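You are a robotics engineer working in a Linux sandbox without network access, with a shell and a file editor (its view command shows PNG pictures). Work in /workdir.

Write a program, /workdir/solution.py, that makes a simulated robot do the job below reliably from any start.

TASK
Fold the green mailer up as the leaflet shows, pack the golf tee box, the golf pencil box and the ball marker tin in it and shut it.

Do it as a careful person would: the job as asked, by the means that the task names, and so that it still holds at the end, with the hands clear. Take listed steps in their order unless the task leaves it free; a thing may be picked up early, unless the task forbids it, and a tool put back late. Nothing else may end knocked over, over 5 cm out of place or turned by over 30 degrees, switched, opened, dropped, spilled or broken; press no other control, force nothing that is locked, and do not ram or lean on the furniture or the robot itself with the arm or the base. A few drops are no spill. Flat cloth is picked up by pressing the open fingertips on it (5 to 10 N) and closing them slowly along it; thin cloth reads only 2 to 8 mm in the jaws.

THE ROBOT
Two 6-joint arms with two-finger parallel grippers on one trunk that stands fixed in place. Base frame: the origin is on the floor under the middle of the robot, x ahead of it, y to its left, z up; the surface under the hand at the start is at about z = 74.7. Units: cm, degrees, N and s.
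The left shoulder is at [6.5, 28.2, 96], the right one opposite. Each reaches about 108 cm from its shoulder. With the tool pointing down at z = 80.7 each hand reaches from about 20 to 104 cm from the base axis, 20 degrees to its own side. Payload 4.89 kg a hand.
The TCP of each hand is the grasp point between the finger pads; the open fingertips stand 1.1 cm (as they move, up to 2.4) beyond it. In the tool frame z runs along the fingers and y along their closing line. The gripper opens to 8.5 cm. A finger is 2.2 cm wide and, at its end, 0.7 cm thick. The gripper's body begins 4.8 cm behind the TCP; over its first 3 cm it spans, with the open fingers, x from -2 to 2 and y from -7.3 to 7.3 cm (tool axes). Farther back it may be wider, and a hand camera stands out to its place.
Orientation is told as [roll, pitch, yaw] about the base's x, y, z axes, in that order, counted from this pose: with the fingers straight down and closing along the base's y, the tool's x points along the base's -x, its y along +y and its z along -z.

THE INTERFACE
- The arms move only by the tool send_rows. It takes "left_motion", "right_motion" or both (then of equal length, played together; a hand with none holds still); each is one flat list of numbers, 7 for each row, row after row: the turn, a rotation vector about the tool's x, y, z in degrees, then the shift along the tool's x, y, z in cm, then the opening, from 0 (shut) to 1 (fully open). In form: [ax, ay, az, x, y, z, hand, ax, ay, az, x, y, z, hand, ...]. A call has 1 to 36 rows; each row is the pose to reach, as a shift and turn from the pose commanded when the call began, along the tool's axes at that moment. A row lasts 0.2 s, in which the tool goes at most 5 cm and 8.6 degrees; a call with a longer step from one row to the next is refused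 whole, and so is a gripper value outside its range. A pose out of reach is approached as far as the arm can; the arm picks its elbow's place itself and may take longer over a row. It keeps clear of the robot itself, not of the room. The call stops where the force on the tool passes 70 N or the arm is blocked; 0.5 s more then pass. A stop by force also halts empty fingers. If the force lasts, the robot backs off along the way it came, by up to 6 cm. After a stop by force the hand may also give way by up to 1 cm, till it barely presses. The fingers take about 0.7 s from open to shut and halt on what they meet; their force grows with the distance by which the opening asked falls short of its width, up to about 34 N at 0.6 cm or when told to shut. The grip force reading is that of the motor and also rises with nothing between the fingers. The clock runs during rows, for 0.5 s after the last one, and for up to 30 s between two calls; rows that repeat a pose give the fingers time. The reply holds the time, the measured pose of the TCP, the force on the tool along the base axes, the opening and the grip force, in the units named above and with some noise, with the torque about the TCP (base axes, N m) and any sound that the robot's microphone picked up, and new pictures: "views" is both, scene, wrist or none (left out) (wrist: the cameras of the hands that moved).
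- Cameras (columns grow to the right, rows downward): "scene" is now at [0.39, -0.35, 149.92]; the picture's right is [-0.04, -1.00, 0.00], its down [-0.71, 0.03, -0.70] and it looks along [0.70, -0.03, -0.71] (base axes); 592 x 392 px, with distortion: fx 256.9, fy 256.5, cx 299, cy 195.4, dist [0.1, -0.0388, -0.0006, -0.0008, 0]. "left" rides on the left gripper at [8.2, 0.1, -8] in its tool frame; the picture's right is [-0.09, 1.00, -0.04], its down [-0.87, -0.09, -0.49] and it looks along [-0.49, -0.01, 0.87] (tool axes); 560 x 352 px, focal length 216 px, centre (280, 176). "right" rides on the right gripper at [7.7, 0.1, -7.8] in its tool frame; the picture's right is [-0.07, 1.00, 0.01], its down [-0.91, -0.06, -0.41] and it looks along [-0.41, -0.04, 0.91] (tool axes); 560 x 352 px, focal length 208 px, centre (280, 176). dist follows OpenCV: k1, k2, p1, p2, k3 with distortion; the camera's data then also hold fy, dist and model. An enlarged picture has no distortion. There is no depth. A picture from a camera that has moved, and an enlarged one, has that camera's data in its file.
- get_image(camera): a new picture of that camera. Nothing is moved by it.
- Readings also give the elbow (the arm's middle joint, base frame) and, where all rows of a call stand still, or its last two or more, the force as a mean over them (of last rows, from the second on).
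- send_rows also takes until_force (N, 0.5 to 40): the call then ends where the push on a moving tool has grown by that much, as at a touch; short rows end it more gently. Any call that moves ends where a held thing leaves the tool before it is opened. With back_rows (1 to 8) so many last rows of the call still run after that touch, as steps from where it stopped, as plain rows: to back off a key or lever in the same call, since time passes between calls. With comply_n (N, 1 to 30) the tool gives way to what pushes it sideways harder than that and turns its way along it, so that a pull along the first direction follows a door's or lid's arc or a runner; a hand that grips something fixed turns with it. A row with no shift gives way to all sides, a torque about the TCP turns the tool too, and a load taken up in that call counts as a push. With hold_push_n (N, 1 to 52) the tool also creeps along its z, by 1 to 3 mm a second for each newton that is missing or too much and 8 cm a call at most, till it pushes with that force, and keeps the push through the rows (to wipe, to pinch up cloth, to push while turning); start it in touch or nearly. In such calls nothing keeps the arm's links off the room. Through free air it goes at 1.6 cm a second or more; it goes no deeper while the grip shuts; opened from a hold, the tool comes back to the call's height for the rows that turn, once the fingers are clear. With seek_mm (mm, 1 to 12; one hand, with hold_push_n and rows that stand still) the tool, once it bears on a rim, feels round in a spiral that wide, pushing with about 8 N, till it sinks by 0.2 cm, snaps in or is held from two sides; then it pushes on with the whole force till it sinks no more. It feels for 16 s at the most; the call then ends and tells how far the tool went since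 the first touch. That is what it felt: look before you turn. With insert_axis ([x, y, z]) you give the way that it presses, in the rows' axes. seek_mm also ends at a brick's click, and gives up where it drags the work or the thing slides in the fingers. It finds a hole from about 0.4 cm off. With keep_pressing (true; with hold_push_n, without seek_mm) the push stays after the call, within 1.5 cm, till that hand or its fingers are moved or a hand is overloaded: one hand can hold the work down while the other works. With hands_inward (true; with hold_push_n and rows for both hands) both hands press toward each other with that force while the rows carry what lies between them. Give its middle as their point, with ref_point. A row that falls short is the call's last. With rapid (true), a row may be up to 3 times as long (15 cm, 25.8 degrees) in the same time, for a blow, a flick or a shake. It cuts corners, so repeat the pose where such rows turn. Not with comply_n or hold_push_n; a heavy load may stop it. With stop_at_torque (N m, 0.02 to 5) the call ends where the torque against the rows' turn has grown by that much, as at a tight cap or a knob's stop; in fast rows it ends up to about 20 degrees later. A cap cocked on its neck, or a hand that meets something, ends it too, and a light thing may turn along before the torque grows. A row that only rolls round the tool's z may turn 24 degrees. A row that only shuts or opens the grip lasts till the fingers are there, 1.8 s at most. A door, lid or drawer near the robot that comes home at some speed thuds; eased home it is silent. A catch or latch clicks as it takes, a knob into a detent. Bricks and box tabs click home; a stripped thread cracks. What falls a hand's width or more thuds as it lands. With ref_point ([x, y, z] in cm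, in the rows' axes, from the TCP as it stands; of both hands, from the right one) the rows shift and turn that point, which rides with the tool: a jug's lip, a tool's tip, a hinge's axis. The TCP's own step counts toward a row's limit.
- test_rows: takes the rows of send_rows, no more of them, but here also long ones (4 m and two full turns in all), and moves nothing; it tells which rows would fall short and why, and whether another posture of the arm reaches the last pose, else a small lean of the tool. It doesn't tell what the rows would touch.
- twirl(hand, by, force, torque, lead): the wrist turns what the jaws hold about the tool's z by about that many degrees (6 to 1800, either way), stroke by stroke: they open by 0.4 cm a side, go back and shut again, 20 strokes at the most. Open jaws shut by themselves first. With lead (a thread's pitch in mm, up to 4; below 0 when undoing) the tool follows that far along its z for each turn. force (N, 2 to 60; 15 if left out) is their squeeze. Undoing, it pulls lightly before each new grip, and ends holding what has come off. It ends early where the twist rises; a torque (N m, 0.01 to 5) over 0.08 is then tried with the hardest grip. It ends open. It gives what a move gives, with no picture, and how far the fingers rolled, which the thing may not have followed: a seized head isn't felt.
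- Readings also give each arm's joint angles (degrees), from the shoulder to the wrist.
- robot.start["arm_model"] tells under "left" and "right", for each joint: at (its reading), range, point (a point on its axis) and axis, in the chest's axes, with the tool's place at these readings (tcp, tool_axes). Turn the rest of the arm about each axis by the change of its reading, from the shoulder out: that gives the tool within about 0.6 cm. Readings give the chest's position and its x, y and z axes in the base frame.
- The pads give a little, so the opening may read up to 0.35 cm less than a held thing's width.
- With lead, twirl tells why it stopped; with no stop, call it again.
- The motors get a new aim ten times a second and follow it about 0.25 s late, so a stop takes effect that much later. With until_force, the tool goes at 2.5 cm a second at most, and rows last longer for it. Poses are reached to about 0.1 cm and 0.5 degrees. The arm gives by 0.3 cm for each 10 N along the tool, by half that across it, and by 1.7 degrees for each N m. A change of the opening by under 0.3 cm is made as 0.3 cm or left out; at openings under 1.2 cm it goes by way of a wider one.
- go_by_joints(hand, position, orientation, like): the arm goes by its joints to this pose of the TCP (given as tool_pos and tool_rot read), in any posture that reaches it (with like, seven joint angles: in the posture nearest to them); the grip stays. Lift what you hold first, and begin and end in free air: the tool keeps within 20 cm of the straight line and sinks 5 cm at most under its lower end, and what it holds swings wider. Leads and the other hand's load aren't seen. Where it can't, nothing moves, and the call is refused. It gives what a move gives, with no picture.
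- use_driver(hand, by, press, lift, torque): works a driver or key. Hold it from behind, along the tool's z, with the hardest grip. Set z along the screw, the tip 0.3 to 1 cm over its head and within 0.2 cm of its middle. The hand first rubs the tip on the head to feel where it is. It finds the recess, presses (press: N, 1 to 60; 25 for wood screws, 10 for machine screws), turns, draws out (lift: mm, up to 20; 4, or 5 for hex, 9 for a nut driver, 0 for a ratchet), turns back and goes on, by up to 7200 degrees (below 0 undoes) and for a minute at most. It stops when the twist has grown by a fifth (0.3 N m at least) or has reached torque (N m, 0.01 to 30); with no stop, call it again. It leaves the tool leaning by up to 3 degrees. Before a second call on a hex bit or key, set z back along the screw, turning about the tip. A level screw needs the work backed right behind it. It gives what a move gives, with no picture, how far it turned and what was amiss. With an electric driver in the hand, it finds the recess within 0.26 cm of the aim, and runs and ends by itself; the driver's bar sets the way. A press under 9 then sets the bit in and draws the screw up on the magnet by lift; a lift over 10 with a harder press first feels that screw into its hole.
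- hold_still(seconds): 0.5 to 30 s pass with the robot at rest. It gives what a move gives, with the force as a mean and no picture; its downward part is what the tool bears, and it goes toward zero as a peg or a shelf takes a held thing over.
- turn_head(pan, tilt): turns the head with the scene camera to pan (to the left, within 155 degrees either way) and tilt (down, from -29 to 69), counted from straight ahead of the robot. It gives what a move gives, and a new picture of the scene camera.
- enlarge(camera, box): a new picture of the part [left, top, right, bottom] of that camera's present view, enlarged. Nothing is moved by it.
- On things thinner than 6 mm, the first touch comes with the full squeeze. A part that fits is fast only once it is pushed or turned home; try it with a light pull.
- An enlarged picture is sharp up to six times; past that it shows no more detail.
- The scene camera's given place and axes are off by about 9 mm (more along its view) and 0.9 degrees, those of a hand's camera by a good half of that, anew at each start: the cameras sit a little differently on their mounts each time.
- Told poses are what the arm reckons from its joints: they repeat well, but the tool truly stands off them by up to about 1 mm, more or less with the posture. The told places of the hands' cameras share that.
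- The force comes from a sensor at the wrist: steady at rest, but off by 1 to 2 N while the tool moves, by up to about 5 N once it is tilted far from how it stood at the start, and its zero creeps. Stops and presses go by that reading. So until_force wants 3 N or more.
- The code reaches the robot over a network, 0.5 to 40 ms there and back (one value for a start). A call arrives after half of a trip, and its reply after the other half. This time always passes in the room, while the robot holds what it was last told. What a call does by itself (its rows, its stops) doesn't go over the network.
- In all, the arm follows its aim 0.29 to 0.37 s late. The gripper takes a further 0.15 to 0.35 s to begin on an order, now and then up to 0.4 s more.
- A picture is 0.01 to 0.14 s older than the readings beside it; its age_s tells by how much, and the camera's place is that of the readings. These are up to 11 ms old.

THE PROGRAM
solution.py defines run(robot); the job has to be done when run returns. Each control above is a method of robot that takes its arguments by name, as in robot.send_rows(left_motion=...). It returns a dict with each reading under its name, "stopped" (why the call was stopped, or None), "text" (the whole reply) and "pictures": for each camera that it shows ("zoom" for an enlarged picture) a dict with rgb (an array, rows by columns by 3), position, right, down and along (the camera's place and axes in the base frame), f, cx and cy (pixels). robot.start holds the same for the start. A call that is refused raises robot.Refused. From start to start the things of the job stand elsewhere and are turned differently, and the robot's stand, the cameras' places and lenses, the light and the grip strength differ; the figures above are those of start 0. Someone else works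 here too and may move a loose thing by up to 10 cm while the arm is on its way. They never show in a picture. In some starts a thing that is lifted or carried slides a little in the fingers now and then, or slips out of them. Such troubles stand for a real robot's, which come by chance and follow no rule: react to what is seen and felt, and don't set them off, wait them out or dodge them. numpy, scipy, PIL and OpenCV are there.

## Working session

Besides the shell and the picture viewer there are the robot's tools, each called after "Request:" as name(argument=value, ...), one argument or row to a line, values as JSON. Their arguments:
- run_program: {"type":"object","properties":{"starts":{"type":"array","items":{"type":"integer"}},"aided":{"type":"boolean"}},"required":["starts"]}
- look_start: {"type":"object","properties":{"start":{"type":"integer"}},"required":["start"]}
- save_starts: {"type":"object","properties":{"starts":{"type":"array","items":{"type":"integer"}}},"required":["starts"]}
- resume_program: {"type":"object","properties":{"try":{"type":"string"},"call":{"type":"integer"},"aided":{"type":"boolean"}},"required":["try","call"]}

Start 0 reads:
time: 0.0
left_tool_pos: [60.63, 30.55, 103.0]
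left_tool_rot: [0.0, 0.0, -0.1]
left_contact_force: [0.0, 0.0, 0.0]
left_torque: [0.0, 0.0, 0.0]
left_grip_width: 8.53
left_grasp_force: 0.0
left_joint angles: [-2.1, 8.8, 0.0, 97.2, 106.1, 90.0, -2.2]
left_elbow: [12.5, 41.5, 137.99]
right_tool_pos: [53.2, -17.62, 107.54]
right_tool_rot: [0.0, 0.0, 0.0]
right_contact_force: [0.0, 0.0, 0.0]
right_torque: [0.0, 0.0, 0.0]
right_grip_width: 8.53
right_grasp_force: 0.0
right_joint angles: [12.7, 3.7, 0.0, 96.1, 99.9, 90.0, 12.7]
right_elbow: [8.51, -40.71, 138.41]
chest position: [-0.0, 0.02, 96.0]
chest axes: [[1.0, 0.0, 0.0], [0.0, 1.0, 0.0], [0.0, 0.0, 1.0]]
head pan, tilt: [-2.2, 45.5]
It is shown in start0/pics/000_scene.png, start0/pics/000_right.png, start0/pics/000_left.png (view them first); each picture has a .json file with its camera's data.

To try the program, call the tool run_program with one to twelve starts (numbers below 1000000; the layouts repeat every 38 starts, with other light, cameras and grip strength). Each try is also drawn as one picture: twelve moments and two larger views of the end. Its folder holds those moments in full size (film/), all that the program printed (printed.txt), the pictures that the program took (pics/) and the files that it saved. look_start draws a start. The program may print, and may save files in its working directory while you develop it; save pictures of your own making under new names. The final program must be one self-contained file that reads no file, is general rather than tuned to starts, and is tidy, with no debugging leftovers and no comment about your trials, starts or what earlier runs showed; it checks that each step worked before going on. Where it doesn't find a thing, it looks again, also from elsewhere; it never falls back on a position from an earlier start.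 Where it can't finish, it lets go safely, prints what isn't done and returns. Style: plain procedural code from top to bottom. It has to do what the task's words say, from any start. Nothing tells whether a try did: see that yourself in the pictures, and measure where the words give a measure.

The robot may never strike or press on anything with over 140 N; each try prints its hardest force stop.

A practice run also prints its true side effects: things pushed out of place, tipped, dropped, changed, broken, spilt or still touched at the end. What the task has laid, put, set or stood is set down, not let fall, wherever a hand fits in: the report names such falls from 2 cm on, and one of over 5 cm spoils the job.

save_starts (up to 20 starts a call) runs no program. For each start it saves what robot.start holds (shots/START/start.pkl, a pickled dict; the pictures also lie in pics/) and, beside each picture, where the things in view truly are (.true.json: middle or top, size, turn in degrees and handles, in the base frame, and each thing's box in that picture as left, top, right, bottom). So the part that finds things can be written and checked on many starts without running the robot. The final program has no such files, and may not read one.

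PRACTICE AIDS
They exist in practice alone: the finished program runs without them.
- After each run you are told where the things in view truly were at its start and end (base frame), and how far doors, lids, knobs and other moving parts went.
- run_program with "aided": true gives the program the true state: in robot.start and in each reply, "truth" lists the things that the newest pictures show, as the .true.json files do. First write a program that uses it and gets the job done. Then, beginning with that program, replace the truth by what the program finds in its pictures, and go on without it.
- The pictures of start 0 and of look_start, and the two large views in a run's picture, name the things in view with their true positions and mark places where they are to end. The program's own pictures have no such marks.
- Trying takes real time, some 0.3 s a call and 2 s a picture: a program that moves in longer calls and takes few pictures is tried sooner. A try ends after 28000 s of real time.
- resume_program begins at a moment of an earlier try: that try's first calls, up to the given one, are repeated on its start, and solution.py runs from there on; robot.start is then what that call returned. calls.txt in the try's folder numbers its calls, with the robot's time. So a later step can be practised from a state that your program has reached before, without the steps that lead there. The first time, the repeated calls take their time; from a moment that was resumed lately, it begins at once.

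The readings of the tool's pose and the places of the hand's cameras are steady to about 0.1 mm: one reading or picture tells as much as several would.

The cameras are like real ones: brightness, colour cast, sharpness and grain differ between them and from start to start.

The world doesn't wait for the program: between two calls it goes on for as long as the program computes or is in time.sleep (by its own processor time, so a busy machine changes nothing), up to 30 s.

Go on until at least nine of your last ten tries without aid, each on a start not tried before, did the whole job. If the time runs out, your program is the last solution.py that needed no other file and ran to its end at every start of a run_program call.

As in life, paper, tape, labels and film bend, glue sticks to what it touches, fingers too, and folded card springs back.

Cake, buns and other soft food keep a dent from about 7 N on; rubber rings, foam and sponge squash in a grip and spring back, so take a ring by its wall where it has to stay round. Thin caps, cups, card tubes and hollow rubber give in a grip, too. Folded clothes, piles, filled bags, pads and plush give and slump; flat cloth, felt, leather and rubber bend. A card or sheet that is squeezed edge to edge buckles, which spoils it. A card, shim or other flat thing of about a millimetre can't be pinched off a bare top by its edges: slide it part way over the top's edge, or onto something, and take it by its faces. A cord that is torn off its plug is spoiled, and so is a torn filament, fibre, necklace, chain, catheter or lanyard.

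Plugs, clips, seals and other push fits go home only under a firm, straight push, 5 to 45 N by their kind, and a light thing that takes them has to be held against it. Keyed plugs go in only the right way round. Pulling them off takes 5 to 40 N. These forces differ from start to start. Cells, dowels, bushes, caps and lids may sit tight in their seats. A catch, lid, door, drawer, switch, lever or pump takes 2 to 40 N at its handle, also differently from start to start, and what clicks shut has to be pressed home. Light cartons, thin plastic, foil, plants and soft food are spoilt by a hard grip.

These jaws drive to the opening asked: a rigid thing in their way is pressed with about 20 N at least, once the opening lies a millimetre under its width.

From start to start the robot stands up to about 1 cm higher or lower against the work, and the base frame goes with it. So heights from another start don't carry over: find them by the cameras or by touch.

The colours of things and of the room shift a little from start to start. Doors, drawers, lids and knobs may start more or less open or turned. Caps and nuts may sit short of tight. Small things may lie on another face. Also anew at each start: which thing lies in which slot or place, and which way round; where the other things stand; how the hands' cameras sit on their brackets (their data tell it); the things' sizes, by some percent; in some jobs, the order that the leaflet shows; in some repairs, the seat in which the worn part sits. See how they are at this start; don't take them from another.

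```bash
cd /workdir && ls -laR . | head -50 && cat start0/pics/*.json; nproc; free -g; python3 -V
```

```text
.:
total 16
drwxr-xr-x  4 agent agent 4096 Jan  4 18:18 .
drwxr-xr-x 22 root  root  4096 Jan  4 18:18 ..
drwxr-xr-x  2 agent agent 4096 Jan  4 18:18 pics
drwxr-xr-x  3 agent agent 4096 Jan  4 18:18 start0

./pics:
total 8
drwxr-xr-x 2 agent agent 4096 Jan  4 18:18 .
drwxr-xr-x 4 agent agent 4096 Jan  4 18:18 ..

./start0:
total 12
drwxr-xr-x 3 agent agent 4096 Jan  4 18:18 .
drwxr-xr-x 4 agent agent 4096 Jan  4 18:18 ..
drwxr-xr-x 2 agent agent 4096 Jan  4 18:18 pics

./start0/pics:
total 932
drwxr-xr-x 2 agent agent   4096 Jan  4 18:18 .
drwxr-xr-x 3 agent agent   4096 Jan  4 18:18 ..
-rw-r--r-- 1 agent agent    196 Jan  1  1970 000_left.json
-rw-r--r-- 1 agent agent 290204 Jan  1  1970 000_left.png
-rw-r--r-- 1 agent agent    199 Jan  1  1970 000_right.json
-rw-r--r-- 1 agent agent 280735 Jan  1  1970 000_right.png
-rw-r--r-- 1 agent agent    272 Jan  1  1970 000_scene.json
-rw-r--r-- 1 agent agent 358239 Jan  1  1970 000_scene.png
{"position": [52.53, 30.71, 110.92], "right": [0.0884, 0.9953, 0.038], "down": [0.8651, -0.0956, 0.4923], "along": [0.4937, -0.0106, -0.8696], "f": 216.3, "cx": 280.0, "cy": 176.0, "age_s": 0.077}{"position": [45.57, -17.53, 115.38], "right": [0.0677, 0.9976, -0.0118], "down": [0.9079, -0.0566, 0.4155], "along": [0.4138, -0.0387, -0.9095], "f": 208.4, "cx": 280.0, "cy": 176.0, "age_s": 0.081}{"position": [0.39, -0.35, 149.92], "right": [-0.0391, -0.9992, 0.0], "down": [-0.7125, 0.0279, -0.7012], "along": [0.7006, -0.0274, -0.713], "f": 256.9, "cx": 299.0, "cy": 195.4, "fy": 256.5, "dist": [0.1, -0.0388, -0.0006, -0.0008, 0], "model": "radial", "age_s": 0.074}2
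               total        used        free      shared  buff/cache   available
Mem:               3           0           3           0           0           3
Swap:              0           0           0
Python 3.13.15
```

View /workdir/start0/pics/000_scene.png

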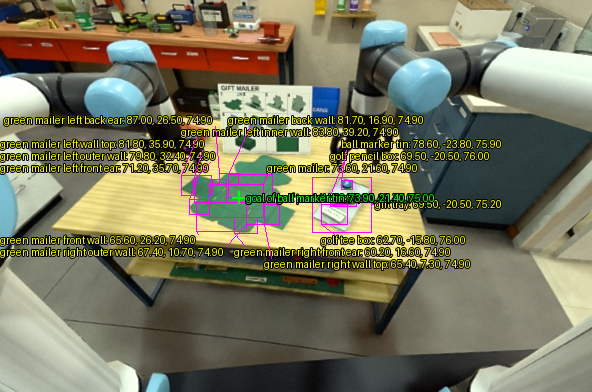

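View /workdir/start0/pics/000_right.png

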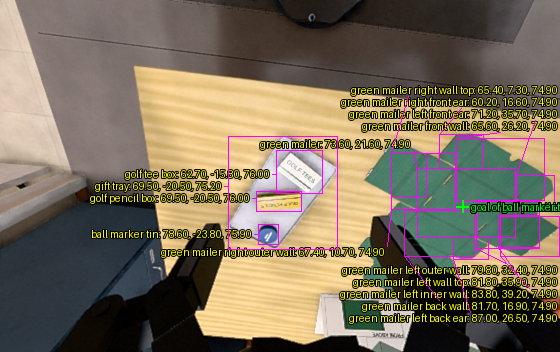

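View /workdir/start0/pics/000_left.png

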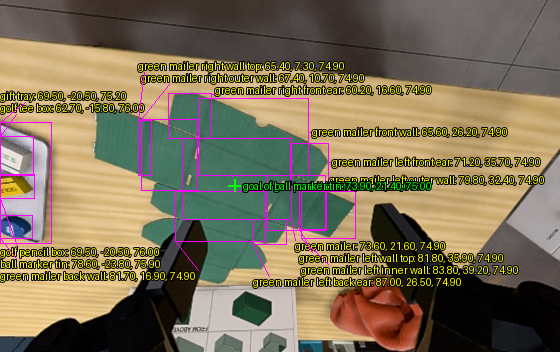

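Request:
save_starts(
  starts=[0,1,2,3,4,5,6,7,8,9,10,11,12,13,14,15,16,17,18,19],
)

```text
shots/0: start.pkl, pics/000_scene.true.json, pics/000_right.true.json, pics/000_left.true.json
shots/1: start.pkl, pics/000_scene.true.json, pics/000_right.true.json, pics/000_left.true.json
shots/2: start.pkl, pics/000_scene.true.json, pics/000_right.true.json, pics/000_left.true.json
shots/3: start.pkl, pics/000_scene.true.json, pics/000_right.true.json, pics/000_left.true.json
shots/4: start.pkl, pics/000_scene.true.json, pics/000_right.true.json, pics/000_left.true.json
shots/5: start.pkl, pics/000_scene.true.json, pics/000_right.true.json, pics/000_left.true.json
shots/6: start.pkl, pics/000_scene.true.json, pics/000_right.true.json, pics/000_left.true.json
shots/7: start.pkl, pics/000_scene.true.json, pics/000_right.true.json, pics/000_left.true.json
shots/8: start.pkl, pics/000_scene.true.json, pics/000_right.true.json, pics/000_left.true.json
shots/9: start.pkl, pics/000_scene.true.json, pics/000_right.true.json, pics/000_left.true.json
shots/10: start.pkl, pics/000_scene.true.json, pics/000_right.true.json, pics/000_left.true.json
shots/11: start.pkl, pics/000_scene.true.json, pics/000_right.true.json, pics/000_left.true.json
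shots/12: start.pkl, pics/000_scene.true.json, pics/000_right.true.json, pics/000_left.true.json
shots/13: start.pkl, pics/000_scene.true.json, pics/000_right.true.json, pics/000_left.true.json
shots/14: start.pkl, pics/000_scene.true.json, pics/000_right.true.json, pics/000_left.true.json
shots/15: start.pkl, pics/000_scene.true.json, pics/000_right.true.json, pics/000_left.true.json
shots/16: start.pkl, pics/000_scene.true.json, pics/000_right.true.json, pics/000_left.true.json
shots/17: start.pkl, pics/000_scene.true.json, pics/000_right.true.json, pics/000_left.true.json
shots/18: start.pkl, pics/000_scene.true.json, pics/000_right.true.json, pics/000_left.true.json
shots/19: start.pkl, pics/000_scene.true.json, pics/000_right.true.json, pics/000_left.true.json
```

```bash
cd /workdir && ls -R shots/0; cat shots/0/pics/000_scene.true.json; echo; python3 -c "
import pickle
d=pickle.load(open('shots/0/start.pkl','rb'))
for k,v in d.items():
    if k!='pictures': print(k,':',v)
for k,v in d['pictures'].items(): print(k,{a:b for a,b in v.items() if a!='rgb'})
"; pip list 2>/dev/null
```

```text
shots/0:
pics
start.pkl

shots/0/pics:
000_left.json
000_left.png
000_left.true.json
000_right.json
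000_right.png
000_right.true.json
000_scene.json
000_scene.png
000_scene.true.json
{"time_s": 0.0, "things": [{"name": "green mailer", "centre": [73.6, 21.6, 74.9], "size": [17.6, 11.3, 0.3], "yaw": -120.0, "tilt": 0, "foot_top_z": [74.7, 75.0], "box": [209, 184, 263, 217]}, {"name": "golf tee box", "centre": [62.7, -15.8, 76.0], "size": [8.5, 4.6, 1.7], "yaw": 47.0, "tilt": 0, "foot_top_z": [75.1, 76.9], "box": [321, 204, 347, 224]}, {"name": "green mailer inside", "top": [73.9, 21.4, 75.0], "size": [13.2, 8.6], "yaw": -120.0}, {"name": "golf pencil box", "centre": [69.5, -20.5, 76.0], "size": [9.6, 3.5, 1.7], "yaw": -88.0, "tilt": 0, "foot_top_z": [75.1, 76.8], "box": [330, 195, 356, 206]}, {"name": "ball marker tin", "centre": [78.6, -23.8, 75.9], "size": [4.7, 4.7, 1.6], "yaw": 150.0, "tilt": 0, "foot_top_z": [75.1, 76.7], "box": [341, 180, 352, 189]}, {"name": "green mailer front wall", "centre": [65.6, 26.2, 74.9], "moves": "turns", "axis": [0.5, 0.87, 0.0], "pivot": [68.7, 24.4, 74.9], "now": 0.0, "shut_open": [90.0, 0.0], "box": [196, 202, 246, 231]}, {"name": "green mailer left front ear", "centre": [71.2, 35.7, 74.9], "handles": [[72.4, 37.2, 74.9]], "moves": "turns", "axis": [0.87, -0.5, 0.0], "pivot": [69.7, 33.6, 74.9], "now": -0.0, "shut_open": [90.0, 0.0], "box": [189, 199, 209, 214]}, {"name": "green mailer right front ear", "centre": [60.2, 16.6, 74.9], "handles": [[59.5, 14.7, 74.9]], "moves": "turns", "axis": [-0.87, 0.5, 0.0], "pivot": [61.2, 18.9, 74.9], "now": -0.0, "shut_open": [90.0, 0.0], "box": [234, 217, 257, 233]}, {"name": "green mailer left outer wall", "centre": [79.8, 32.4, 74.9], "moves": "turns", "axis": [0.87, -0.5, 0.0], "pivot": [78.0, 29.2, 74.9], "now": -0.0, "shut_open": [90.0, 0.0], "box": [194, 179, 226, 202]}, {"name": "green mailer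 right outer wall", "centre": [67.4, 10.7, 74.9], "moves": "turns", "axis": [-0.87, 0.5, 0.0], "pivot": [69.2, 13.9, 74.9], "now": -0.0, "shut_open": [90.0, 0.0], "box": [246, 198, 279, 224]}, {"name": "green mailer left wall top", "centre": [81.8, 35.9, 74.9], "moves": "turns", "axis": [0.87, -0.5, 0.0], "pivot": [81.6, 35.5, 74.9], "now": 0.0, "shut_open": [90.0, 0.0], "box": [193, 179, 212, 195]}, {"name": "gift tray", "centre": [69.5, -20.5, 75.2], "size": [13.9, 26.1, 0.9], "yaw": -125.0, "tilt": 0, "foot_top_z": [74.7, 75.7], "box": [312, 177, 371, 232]}, {"name": "green mailer right wall top", "centre": [65.4, 7.3, 74.9], "moves": "turns", "axis": [-0.87, 0.5, 0.0], "pivot": [65.6, 7.6, 74.9], "now": 0.0, "shut_open": [90.0, 0.0], "box": [264, 204, 279, 224]}, {"name": "green mailer left inner wall", "centre": [83.8, 39.2, 74.9], "handles": [[85.2, 41.7, 74.9]], "moves": "turns", "axis": [0.87, -0.5, 0.0], "pivot": [82.0, 36.1, 74.9], "now": 0.0, "shut_open": [90.0, 0.0], "box": [181, 175, 211, 195]}, {"name": "green mailer back wall", "centre": [81.7, 16.9, 74.9], "moves": "turns", "axis": [-0.5, -0.87, 0.0], "pivot": [78.5, 18.7, 74.9], "now": -0.0, "shut_open": [90.0, 0.0], "box": [228, 174, 272, 197]}, {"name": "green mailer left back ear", "centre": [87.0, 26.5, 74.9], "handles": [[87.7, 28.4, 74.9]], "moves": "turns", "axis": [0.87, -0.5, 0.0], "pivot": [86.0, 24.2, 74.9], "now": 0.0, "shut_open": [90.0, 0.0], "box": [219, 173, 238, 184]}]}
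stopped : None
text : time: 0.0
left_tool_pos: [60.63, 30.55, 103.0]
left_tool_rot: [0.0, 0.0, -0.1]
left_contact_force: [0.0, 0.0, 0.0]
left_torque: [0.0, 0.0, 0.0]
left_grip_width: 8.53
left_grasp_force: 0.0
left_joint angles: [-2.1, 8.8, 0.0, 97.2, 106.1, 90.0, -2.2]
left_elbow: [12.5, 41.5, 137.99]
right_tool_pos: [53.2, -17.62, 107.54]
right_tool_rot: [0.0, 0.0, 0.0]
right_contact_force: [0.0, 0.0, 0.0]
right_torque: [0.0, 0.0, 0.0]
right_grip_width: 8.53
right_grasp_force: 0.0
right_joint angles: [12.7, 3.7, 0.0, 96.1, 99.9, 90.0, 12.7]
right_elbow: [8.51, -40.71, 138.41]
chest position: [-0.0, 0.02, 96.0]
chest axes: [[1.0, 0.0, 0.0], [0.0, 1.0, 0.0], [0.0, 0.0, 1.0]]
head pan, tilt: [-2.2, 45.5]
time : 0.0
left_tool_pos : [60.63, 30.55, 103.0]
left_tool_rot : [0.0, 0.0, -0.1]
left_contact_force : [0.0, 0.0, 0.0]
left_torque : [0.0, 0.0, 0.0]
left_grip_width : 8.53
left_grasp_force : 0.0
left_joint angles : [-2.1, 8.8, 0.0, 97.2, 106.1, 90.0, -2.2]
left_elbow : [12.5, 41.5, 137.99]
right_tool_pos : [53.2, -17.62, 107.54]
right_tool_rot : [0.0, 0.0, 0.0]
right_contact_force : [0.0, 0.0, 0.0]
right_torque : [0.0, 0.0, 0.0]
right_grip_width : 8.53
right_grasp_force : 0.0
right_joint angles : [12.7, 3.7, 0.0, 96.1, 99.9, 90.0, 12.7]
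right_elbow : [8.51, -40.71, 138.41]
chest position : [-0.0, 0.02, 96.0]
chest axes : [[1.0, 0.0, 0.0], [0.0, 1.0, 0.0], [0.0, 0.0, 1.0]]
head pan, tilt : [-2.2, 45.5]
arm_model : {'left': {'at': [-2.06, 8.79, 0.0, 97.24, 106.05, 90.02, -2.16], 'range': [[-170.0, 170.0], [-95.0, 112.0], [0.0, 0.0], [2.0, 164.0], [-66.0, 273.0], [-170.0, 170.0], [-175.0, 175.0]], 'point': [[6.0, 42.0, 0.0], [6.5, 28.21, 0.0], [6.5, 28.21, 0.0], [12.52, 41.53, 42.0], [50.17, 42.89, 31.18], [50.62, 30.2, 31.18], [60.62, 30.56, 21.18]], 'axis': [[0.0, 0.0, -1.0], [-0.0359, 0.9994, 0.0], [0.0, 0.0, 0.0], [-0.0359, 0.9994, 0.0], [0.0359, -0.9994, 0.0], [0.9994, 0.0359, 0.0004], [-0.0004, -0.0004, 1.0]], 'slides': [False, False, False, False, False, False, False], 'tcp': [60.63, 30.56, 6.98], 'tool_axes': [[-1.0, 0.0017, -0.0004], [0.0017, 1.0, 0.0004], [0.0004, 0.0004, -1.0]]}, 'right': {'at': [12.72, 3.74, 0.0, 96.1, 99.88, 90.02, 12.67], 'range': [[-170.0, 170.0], [-95.0, 112.0], [0.0, 0.0], [2.0, 164.0], [-66.0, 273.0], [-170.0, 170.0], [-175.0, 175.0]], 'point': [[6.0, -42.0, 0.0], [2.96, -28.54, 0.0], [2.96, -28.54, 0.0], [8.55, -40.71, 42.41], [46.23, -32.2, 35.71], [43.43, -19.81, 35.71], [53.19, -17.61, 25.72]], 'axis': [[0.0, 0.0, 1.0], [-0.2202, 0.9755, 0.0], [0.0, 0.0, 0.0], [-0.2202, 0.9755, 0.0], [0.2202, -0.9755, 0.0], [-0.9755, -0.2202, -0.0008], [0.0009, -0.0001, -1.0]], 'slides': [False, False, False, False, False, False, False], 'tcp': [53.2, -17.62, 11.52], 'tool_axes': [[-1.0, -0.0008, -0.0009], [-0.0008, 1.0, -0.0001], [0.0009, -0.0001, -1.0]]}}
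scene {'position': array([  0.39,  -0.35, 149.92]), 'right': array([-0.0391, -0.9992,  0.    ]), 'down': array([-0.7125,  0.0279, -0.7012]), 'along': array([ 0.7006, -0.0274, -0.713 ]), 'f': 256.9, 'cx': 299.0, 'cy': 195.4, 'fy': 256.5, 'dist': array([ 0.1   , -0.0388, -0.0006, -0.0008,  0.    ]), 'model': 'radial', 'age_s': 0.074}
right {'position': array([ 45.57, -17.53, 115.38]), 'right': array([ 0.0677,  0.9976, -0.0118]), 'down': array([ 0.9079, -0.0566,  0.4155]), 'along': array([ 0.4138, -0.0387, -0.9095]), 'f': 208.4, 'cx': 280.0, 'cy': 176.0, 'age_s': 0.081}
left {'position': array([ 52.53,  30.71, 110.92]), 'right': array([0.0884, 0.9953, 0.038 ]), 'down': array([ 0.8651, -0.0956,  0.4923]), 'along': array([ 0.4937, -0.0106, -0.8696]), 'f': 216.3, 'cx': 280.0, 'cy': 176.0, 'age_s': 0.077}
```

View /workdir/shots/0/pics/000_scene.png

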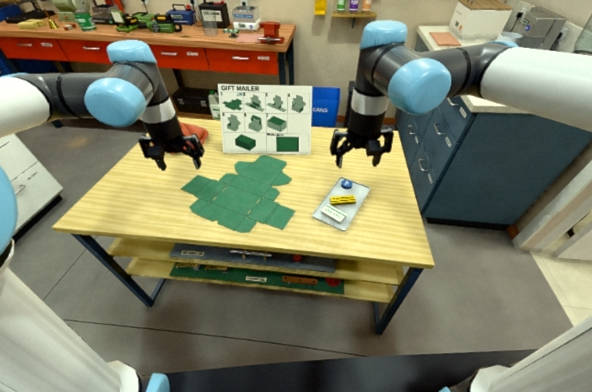

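```bash
cd /workdir && cat > solution.py <<'EOF'
import numpy as np, json
def run(robot):
    print(json.dumps(robot.start.get('truth')))
    r = robot.enlarge(camera='scene', box=[210,80,320,160])
    print(r['text'])
    print({k:v for k,v in r['pictures']['zoom'].items() if k!='rgb'}, r['pictures']['zoom']['rgb'].shape)
    r = robot.enlarge(camera='scene', box=[215,85,275,125])
    r = robot.enlarge(camera='scene', box=[260,85,320,125])
    r = robot.enlarge(camera='scene', box=[170,145,310,240])
    print(json.dumps(r.get('truth')))
    r = robot.enlarge(camera='left', box=[85,80,365,290])
    print(json.dumps(r.get('truth')))
    print(dir(robot))
EOF
python3 - <<'EOF'
from PIL import Image
W=Image.new('RGB',(4*480,5*260))
for i in range(20):
    im=Image.open(f'/workdir/shots/{i}/pics/000_scene.png').crop((56,40,536,300))
    W.paste(im,((i%4)*480,(i//4)*260))
W.save('/workdir/pics/all.png')
EOF
```

```text
(no output)
```

Request:
run_program(
  starts=[0],
  aided=true,
)

```text
start 0: the program ran to its end; ended at 0 s after 5 calls; force stops 0; side effects: none; picture: runs/002_start0/film.png
truly, at the start (base frame, cm): green mailer middle [73.6, 21.6, 74.9], turned -120.0 degrees; golf tee box middle [62.7, -15.8, 76.0], turned 47.0 degrees; green mailer inside top [73.9, 21.4, 75.0], turned -120.0 degrees; golf pencil box middle [69.5, -20.5, 76.0], turned -88.0 degrees; ball marker tin middle [78.6, -23.8, 75.9], turned 150.0 degrees; green mailer front wall middle [65.6, 26.2, 74.9], turned to 0.0 degrees (shut 90.0, open 0.0); green mailer left front ear middle [71.2, 35.7, 74.9], turned to -0.0 degrees (shut 90.0, open 0.0); green mailer right front ear middle [60.2, 16.6, 74.9], turned to -0.0 degrees (shut 90.0, open 0.0);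 green mailer left outer wall middle [79.8, 32.4, 74.9], turned to -0.0 degrees (shut 90.0, open 0.0); green mailer right outer wall middle [67.4, 10.7, 74.9], turned to -0.0 degrees (shut 90.0, open 0.0); green mailer left wall top middle [81.8, 35.9, 74.9], turned to 0.0 degrees (shut 90.0, open 0.0); gift tray middle [69.5, -20.5, 75.2], turned -125.0 degrees; green mailer right wall top middle [65.4, 7.3, 74.9], turned to 0.0 degrees (shut 90.0, open 0.0); green mailer left inner wall middle [83.8, 39.2, 74.9], turned to 0.0 degrees (shut 90.0, open 0.0); green mailer back wall middle [81.7, 16.9, 74.9], turned to -0.0 degrees (shut 90.0, open 0.0); green mailer left back ear middle [87.0, 26.5, 74.9], turned to 0.0 degrees (shut 90.0, open 0.0)
truly, at the end (base frame, cm): green mailer middle [73.6, 21.6, 74.9], turned -120.0 degrees; golf tee box middle [62.7, -15.8, 76.0], turned 47.0 degrees; green mailer inside top [73.9, 21.4, 75.0], turned -120.0 degrees; golf pencil box middle [69.5, -20.5, 76.0], turned -88.0 degrees; ball marker tin middle [78.6, -23.8, 75.9], turned 150.0 degrees; green mailer front wall middle [65.6, 26.2, 74.9], turned to 0.0 degrees (shut 90.0, open 0.0); green mailer left front ear middle [71.2, 35.7, 74.9], turned to -0.0 degrees (shut 90.0, open 0.0); green mailer right front ear middle [60.2, 16.6, 74.9], turned to -0.0 degrees (shut 90.0, open 0.0); green mailer left outer wall middle [79.8, 32.4, 74.9], turned to -0.0 degrees (shut 90.0, open 0.0); green mailer right outer wall middle [67.4, 10.7, 74.9], turned to -0.0 degrees (shut 90.0, open 0.0); green mailer left wall top middle [81.8, 35.9, 74.9], turned to 0.0 degrees (shut 90.0, open 0.0); gift tray middle [69.5, -20.5, 75.2], turned -125.0 degrees; green mailer right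 wall top middle [65.4, 7.3, 74.9], turned to 0.0 degrees (shut 90.0, open 0.0); green mailer left inner wall middle [83.8, 39.2, 74.9], turned to 0.0 degrees (shut 90.0, open 0.0); green mailer back wall middle [81.7, 16.9, 74.9], turned to -0.0 degrees (shut 90.0, open 0.0); green mailer left back ear middle [87.0, 26.5, 74.9], turned to 0.0 degrees (shut 90.0, open 0.0)
truly, parts that move: green mailer front wall turns from 90 (shut) to 0 (open) degrees: 0 at the start, 0 to 0 on the way, 0 at the end; green mailer left front ear turns from 90 (shut) to 0 (open) degrees: -0 at the start, -0 to -0 on the way, -0 at the end; green mailer right front ear turns from 90 (shut) to 0 (open) degrees: -0 at the start, -0 to -0 on the way, -0 at the end; green mailer left outer wall turns from 90 (shut) to 0 (open) degrees: -0 at the start, -0 to -0 on the way, -0 at the end; green mailer right outer wall turns from 90 (shut) to 0 (open) degrees: -0 at the start, -0 to -0 on the way, -0 at the end; green mailer left wall top turns from 90 (shut) to 0 (open) degrees: 0 at the start, 0 to 0 on the way, 0 at the end; green mailer right wall top turns from 90 (shut) to 0 (open) degrees: 0 at the start, 0 to 0 on the way, 0 at the end; green mailer left inner wall turns from 90 (shut) to 0 (open) degrees: 0 at the start, 0 to 0 on the way, 0 at the end
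ns", "axis": [0.5, 0.87, 0.0], "pivot": [68.7, 24.4, 74.9], "now": 0.0, "shut_open": [90.0, 0.0]}, {"name": "green mailer left front ear", "centre": [71.2, 35.7, 74.9], "handles": [[72.4, 37.2, 74.9]], "moves": "turns", "axis": [0.87, -0.5, 0.0], "pivot": [69.7, 33.6, 74.9], "now": -0.0, "shut_open": [90.0, 0.0]}, {"name": "green mailer right front ear", "centre": [60.2, 16.6, 74.9], "handles": [[59.5, 14.7, 74.9]], "moves": "turns", "axis": [-0.87, 0.5, 0.0], "pivot": [61.2, 18.9, 74.9], "now": -0.0, "shut_open": [90.0, 0.0]}, {"name": "green mailer left outer wall", "centre": [79.8, 32.4, 74.9], "moves": "turns", "axis": [0.87, -0.5, 0.0], "pivot": [78.0, 29.2, 74.9], "now": -0.0, "shut_open": [90.0, 0.0]}, {"name": "green mailer right outer wall", "centre": [67.4, 10.7, 74.9], "moves": "turns", "axis": [-0.87, 0.5, 0.0], "pivot": [69.2, 13.9, 74.9], "now": -0.0, "shut_open": [90.0, 0.0]}, {"name": "green mailer left wall top", "centre": [81.8, 35.9, 74.9], "moves": "turns", "axis": [0.87, -0.5, 0.0], "pivot": [81.6, 35.5, 74.9], "now": 0.0, "shut_open": [90.0, 0.0]}, {"name": "gift tray", "centre": [69.5, -20.5, 75.2], "size": [13.9, 26.1, 0.9], "yaw": -125.0, "tilt": 0, "foot_top_z": [74.7, 75.7]}, {"name": "green mailer right wall top", "centre": [65.4, 7.3, 74.9], "moves": "turns", "axis": [-0.87, 0.5, 0.0], "pivot": [65.6, 7.6, 74.9], "now": 0.0, "shut_open": [90.0, 0.0]}, {"name": "green mailer left inner wall", "centre": [83.8, 39.2, 74.9], "handles": [[85.2, 41.7, 74.9]], "moves": "turns", "axis": [0.87, -0.5, 0.0], "pivot": [82.0, 36.1, 74.9], "now": 0.0, "shut_open": [90.0, 0.0]}, {"name": "green mailer back wall", "centre": [81.7, 16.9, 74.9], "moves": "turns", "axis": [-0.5, -0.87, 0.0], "pivot": [78.5, 18.7, 74.9], "now": -0.0, "shut_open": [90.0, 0.0]}, {"name":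 "green mailer left back ear", "centre": [87.0, 26.5, 74.9], "handles": [[87.7, 28.4, 74.9]], "moves": "turns", "axis": [0.87, -0.5, 0.0], "pivot": [86.0, 24.2, 74.9], "now": 0.0, "shut_open": [90.0, 0.0]}]
['Refused', '__class__', '__copy__', '__deepcopy__', '__delattr__', '__dict__', '__dir__', '__doc__', '__eq__', '__firstlineno__', '__format__', '__ge__', '__getattr__', '__getattribute__', '__getstate__', '__gt__', '__hash__', '__init__', '__init_subclass__', '__le__', '__lt__', '__module__', '__ne__', '__new__', '__reduce__', '__reduce_ex__', '__repr__', '__setattr__', '__sizeof__', '__static_attributes__', '__str__', '__subclasshook__', '__weakref__', '_answer', '_n', 'start']
```

View /workdir/pics/all.png

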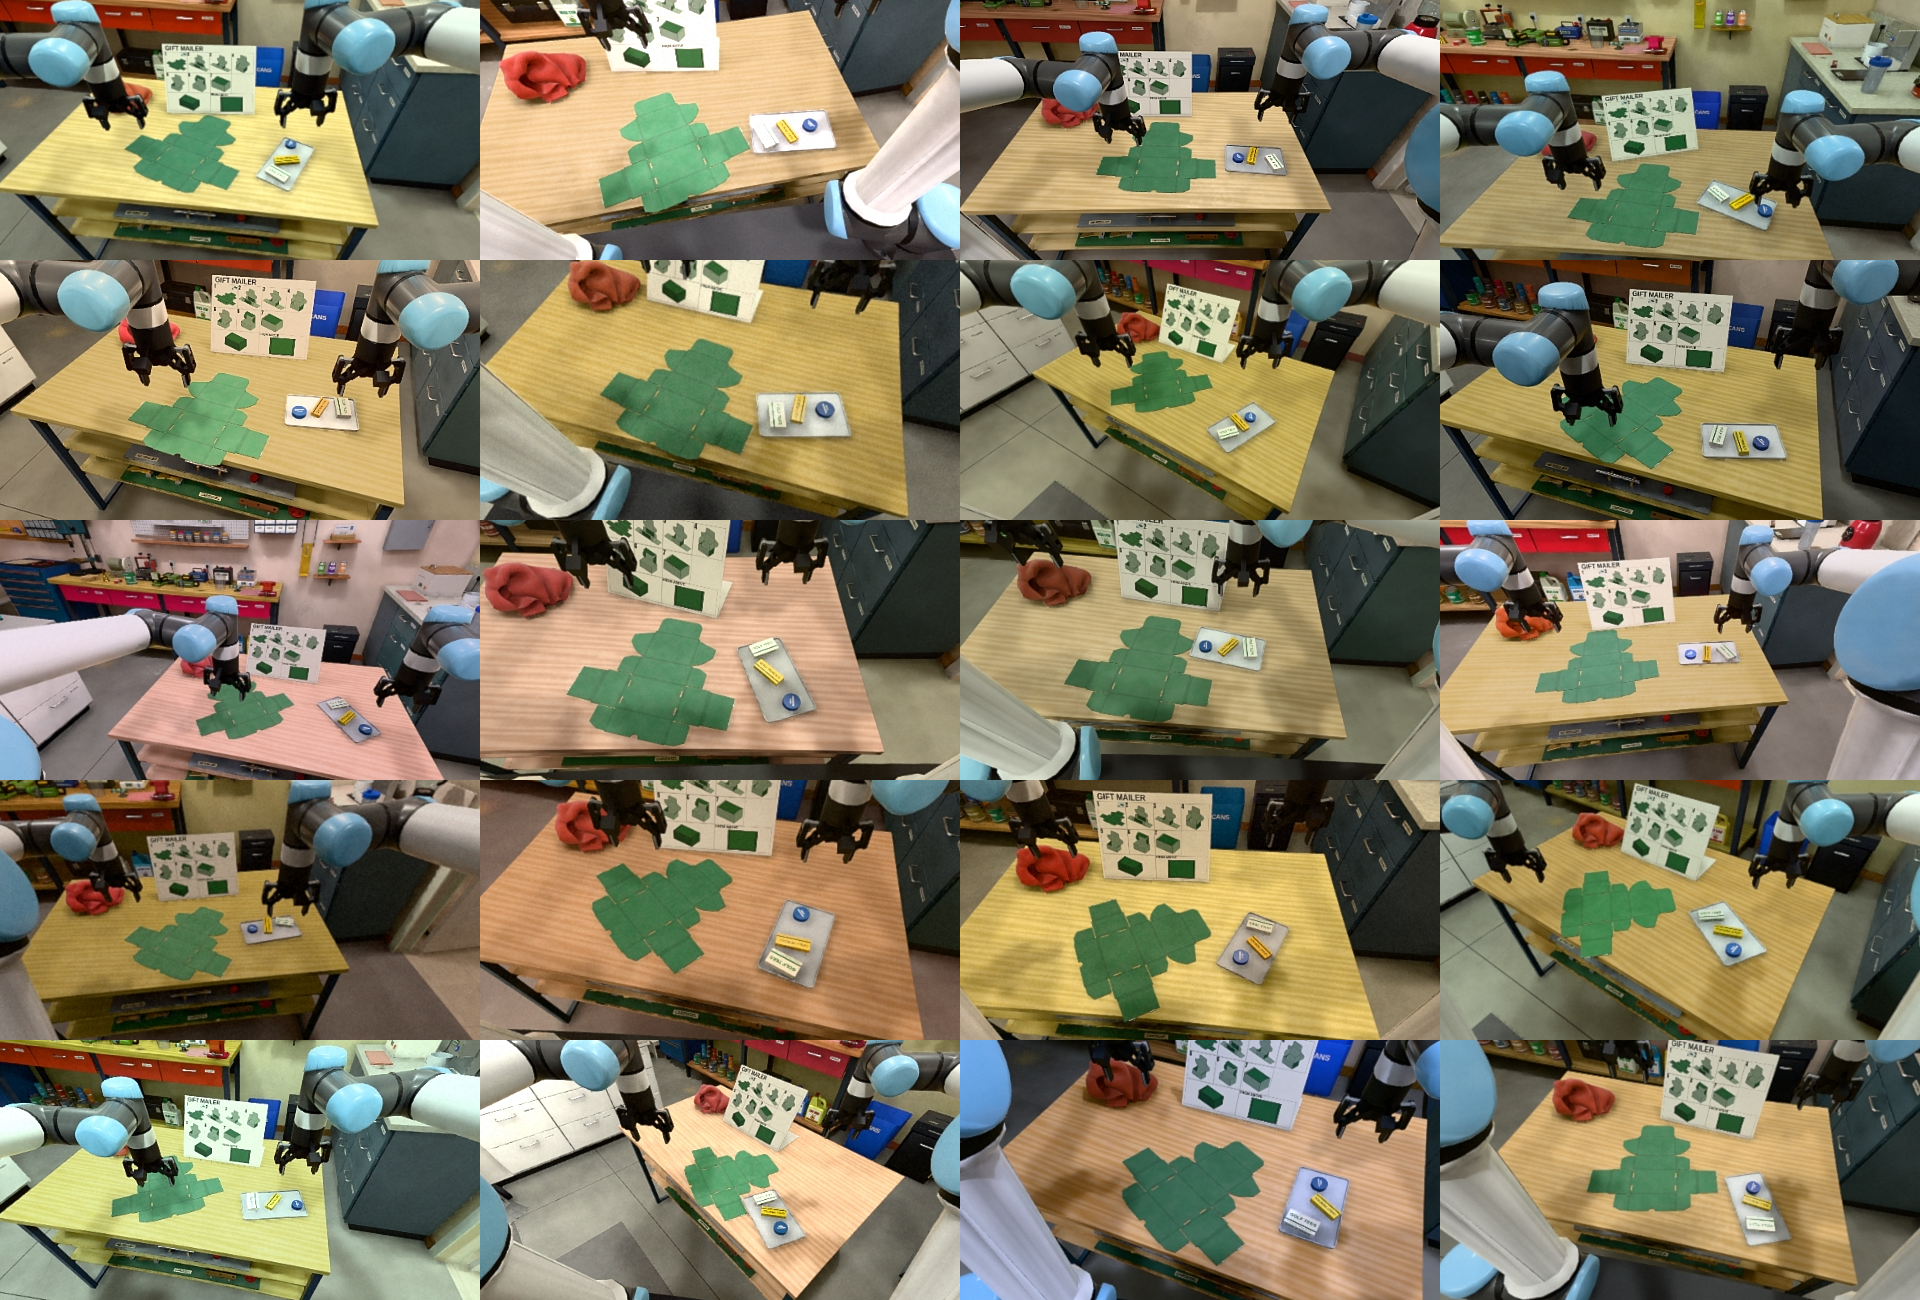

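```bash
cd /workdir && ls -R runs/002_start0 && cat runs/002_start0/calls.txt; cut -c1-600 runs/002_start0/printed.txt
```

```text
runs/002_start0:
calls.txt
film
film.png
pics
printed.txt
solution.py

runs/002_start0/film:
00_0s.png
01_0s.png
02_0s.png
03_0s.png
04_0s.png
05_0s.png
06_0s.png
07_0s.png
08_0s.png
09_0s.png
10_0s.png
11_0s.png

runs/002_start0/pics:
000_left.json
000_left.png
000_right.json
000_right.png
000_scene.json
000_scene.png
001_zoom.json
001_zoom.png
002_zoom.json
002_zoom.png
003_zoom.json
003_zoom.png
004_zoom.json
004_zoom.png
005_zoom.json
005_zoom.png
1 0.1 s enlarge
2 0.1 s enlarge
3 0.1 s enlarge
4 0.1 s enlarge
5 0.2 s enlarge
[{"name": "green mailer", "centre": [73.6, 21.6, 74.9], "size": [17.6, 11.3, 0.3], "yaw": -120.0, "tilt": 0, "foot_top_z": [74.7, 75.0]}, {"name": "golf tee box", "centre": [62.7, -15.8, 76.0], "size": [8.5, 4.6, 1.7], "yaw": 47.0, "tilt": 0, "foot_top_z": [75.1, 76.9]}, {"name": "green mailer inside", "top": [73.9, 21.4, 75.0], "size": [13.2, 8.6], "yaw": -120.0}, {"name": "golf pencil box", "centre": [69.5, -20.5, 76.0], "size": [9.6, 3.5, 1.7], "yaw": -88.0, "tilt": 0, "foot_top_z": [75.1, 76.8]}, {"name": "ball marker tin", "centre": [78.6, -23.8, 75.9], "size": [4.7, 4.7, 1.6], "yaw": 150
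5.00 times; it has an f, cx and cy of its own
{'position': array([  0.39,  -0.35, 149.92]), 'right': array([-0.0391, -0.9992,  0.    ]), 'down': array([-0.7125,  0.0279, -0.7012]), 'along': array([ 0.7006, -0.0274, -0.713 ]), 'f': 1285.7, 'cx': 463.2, 'cy': 567.4, 'age_s': 0.091} (393, 592, 3)
[{"name": "green mailer", "centre": [73.6, 21.6, 74.9], "size": [17.6, 11.3, 0.3], "yaw": -120.0, "tilt": 0, "foot_top_z": [74.7, 75.0]}, {"name": "golf tee box", "centre": [62.7, -15.8, 76.0], "size": [8.5, 4.6, 1.7], "yaw": 47.0, "tilt": 0, "foot_top_z": [75.1, 76.9]}, {"name": "green mailer inside", "top": [73.9, 21.4, 75.0], "size": [13.2, 8.6], "yaw": -120.0}, {"name": "golf pencil box", "centre": [69.5, -20.5, 76.0], "size": [9.6, 3.5, 1.7], "yaw": -88.0, "tilt": 0, "foot_top_z": [75.1, 76.8]}, {"name": "ball marker tin", "centre": [78.6, -23.8, 75.9], "size": [4.7, 4.7, 1.6], "yaw": 150
[{"name": "green mailer", "centre": [73.6, 21.6, 74.9], "size": [17.6, 11.3, 0.3], "yaw": -120.0, "tilt": 0, "foot_top_z": [74.7, 75.0]}, {"name": "golf tee box", "centre": [62.7, -15.8, 76.0], "size": [8.5, 4.6, 1.7], "yaw": 47.0, "tilt": 0, "foot_top_z": [75.1, 76.9]}, {"name": "green mailer inside", "top": [73.9, 21.4, 75.0], "size": [13.2, 8.6], "yaw": -120.0}, {"name": "golf pencil box", "centre": [69.5, -20.5, 76.0], "size": [9.6, 3.5, 1.7], "yaw": -88.0, "tilt": 0, "foot_top_z": [75.1, 76.8]}, {"name": "ball marker tin", "centre": [78.6, -23.8, 75.9], "size": [4.7, 4.7, 1.6], "yaw": 150
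['Refused', '__class__', '__copy__', '__deepcopy__', '__delattr__', '__dict__', '__dir__', '__doc__', '__eq__', '__firstlineno__', '__format__', '__ge__', '__getattr__', '__getattribute__', '__getstate__', '__gt__', '__hash__', '__init__', '__init_subclass__', '__le__', '__lt__', '__module__', '__ne__', '__new__', '__reduce__', '__reduce_ex__', '__repr__', '__setattr__', '__sizeof__', '__static_attributes__', '__str__', '__subclasshook__', '__weakref__', '_answer', '_n', 'start']
```

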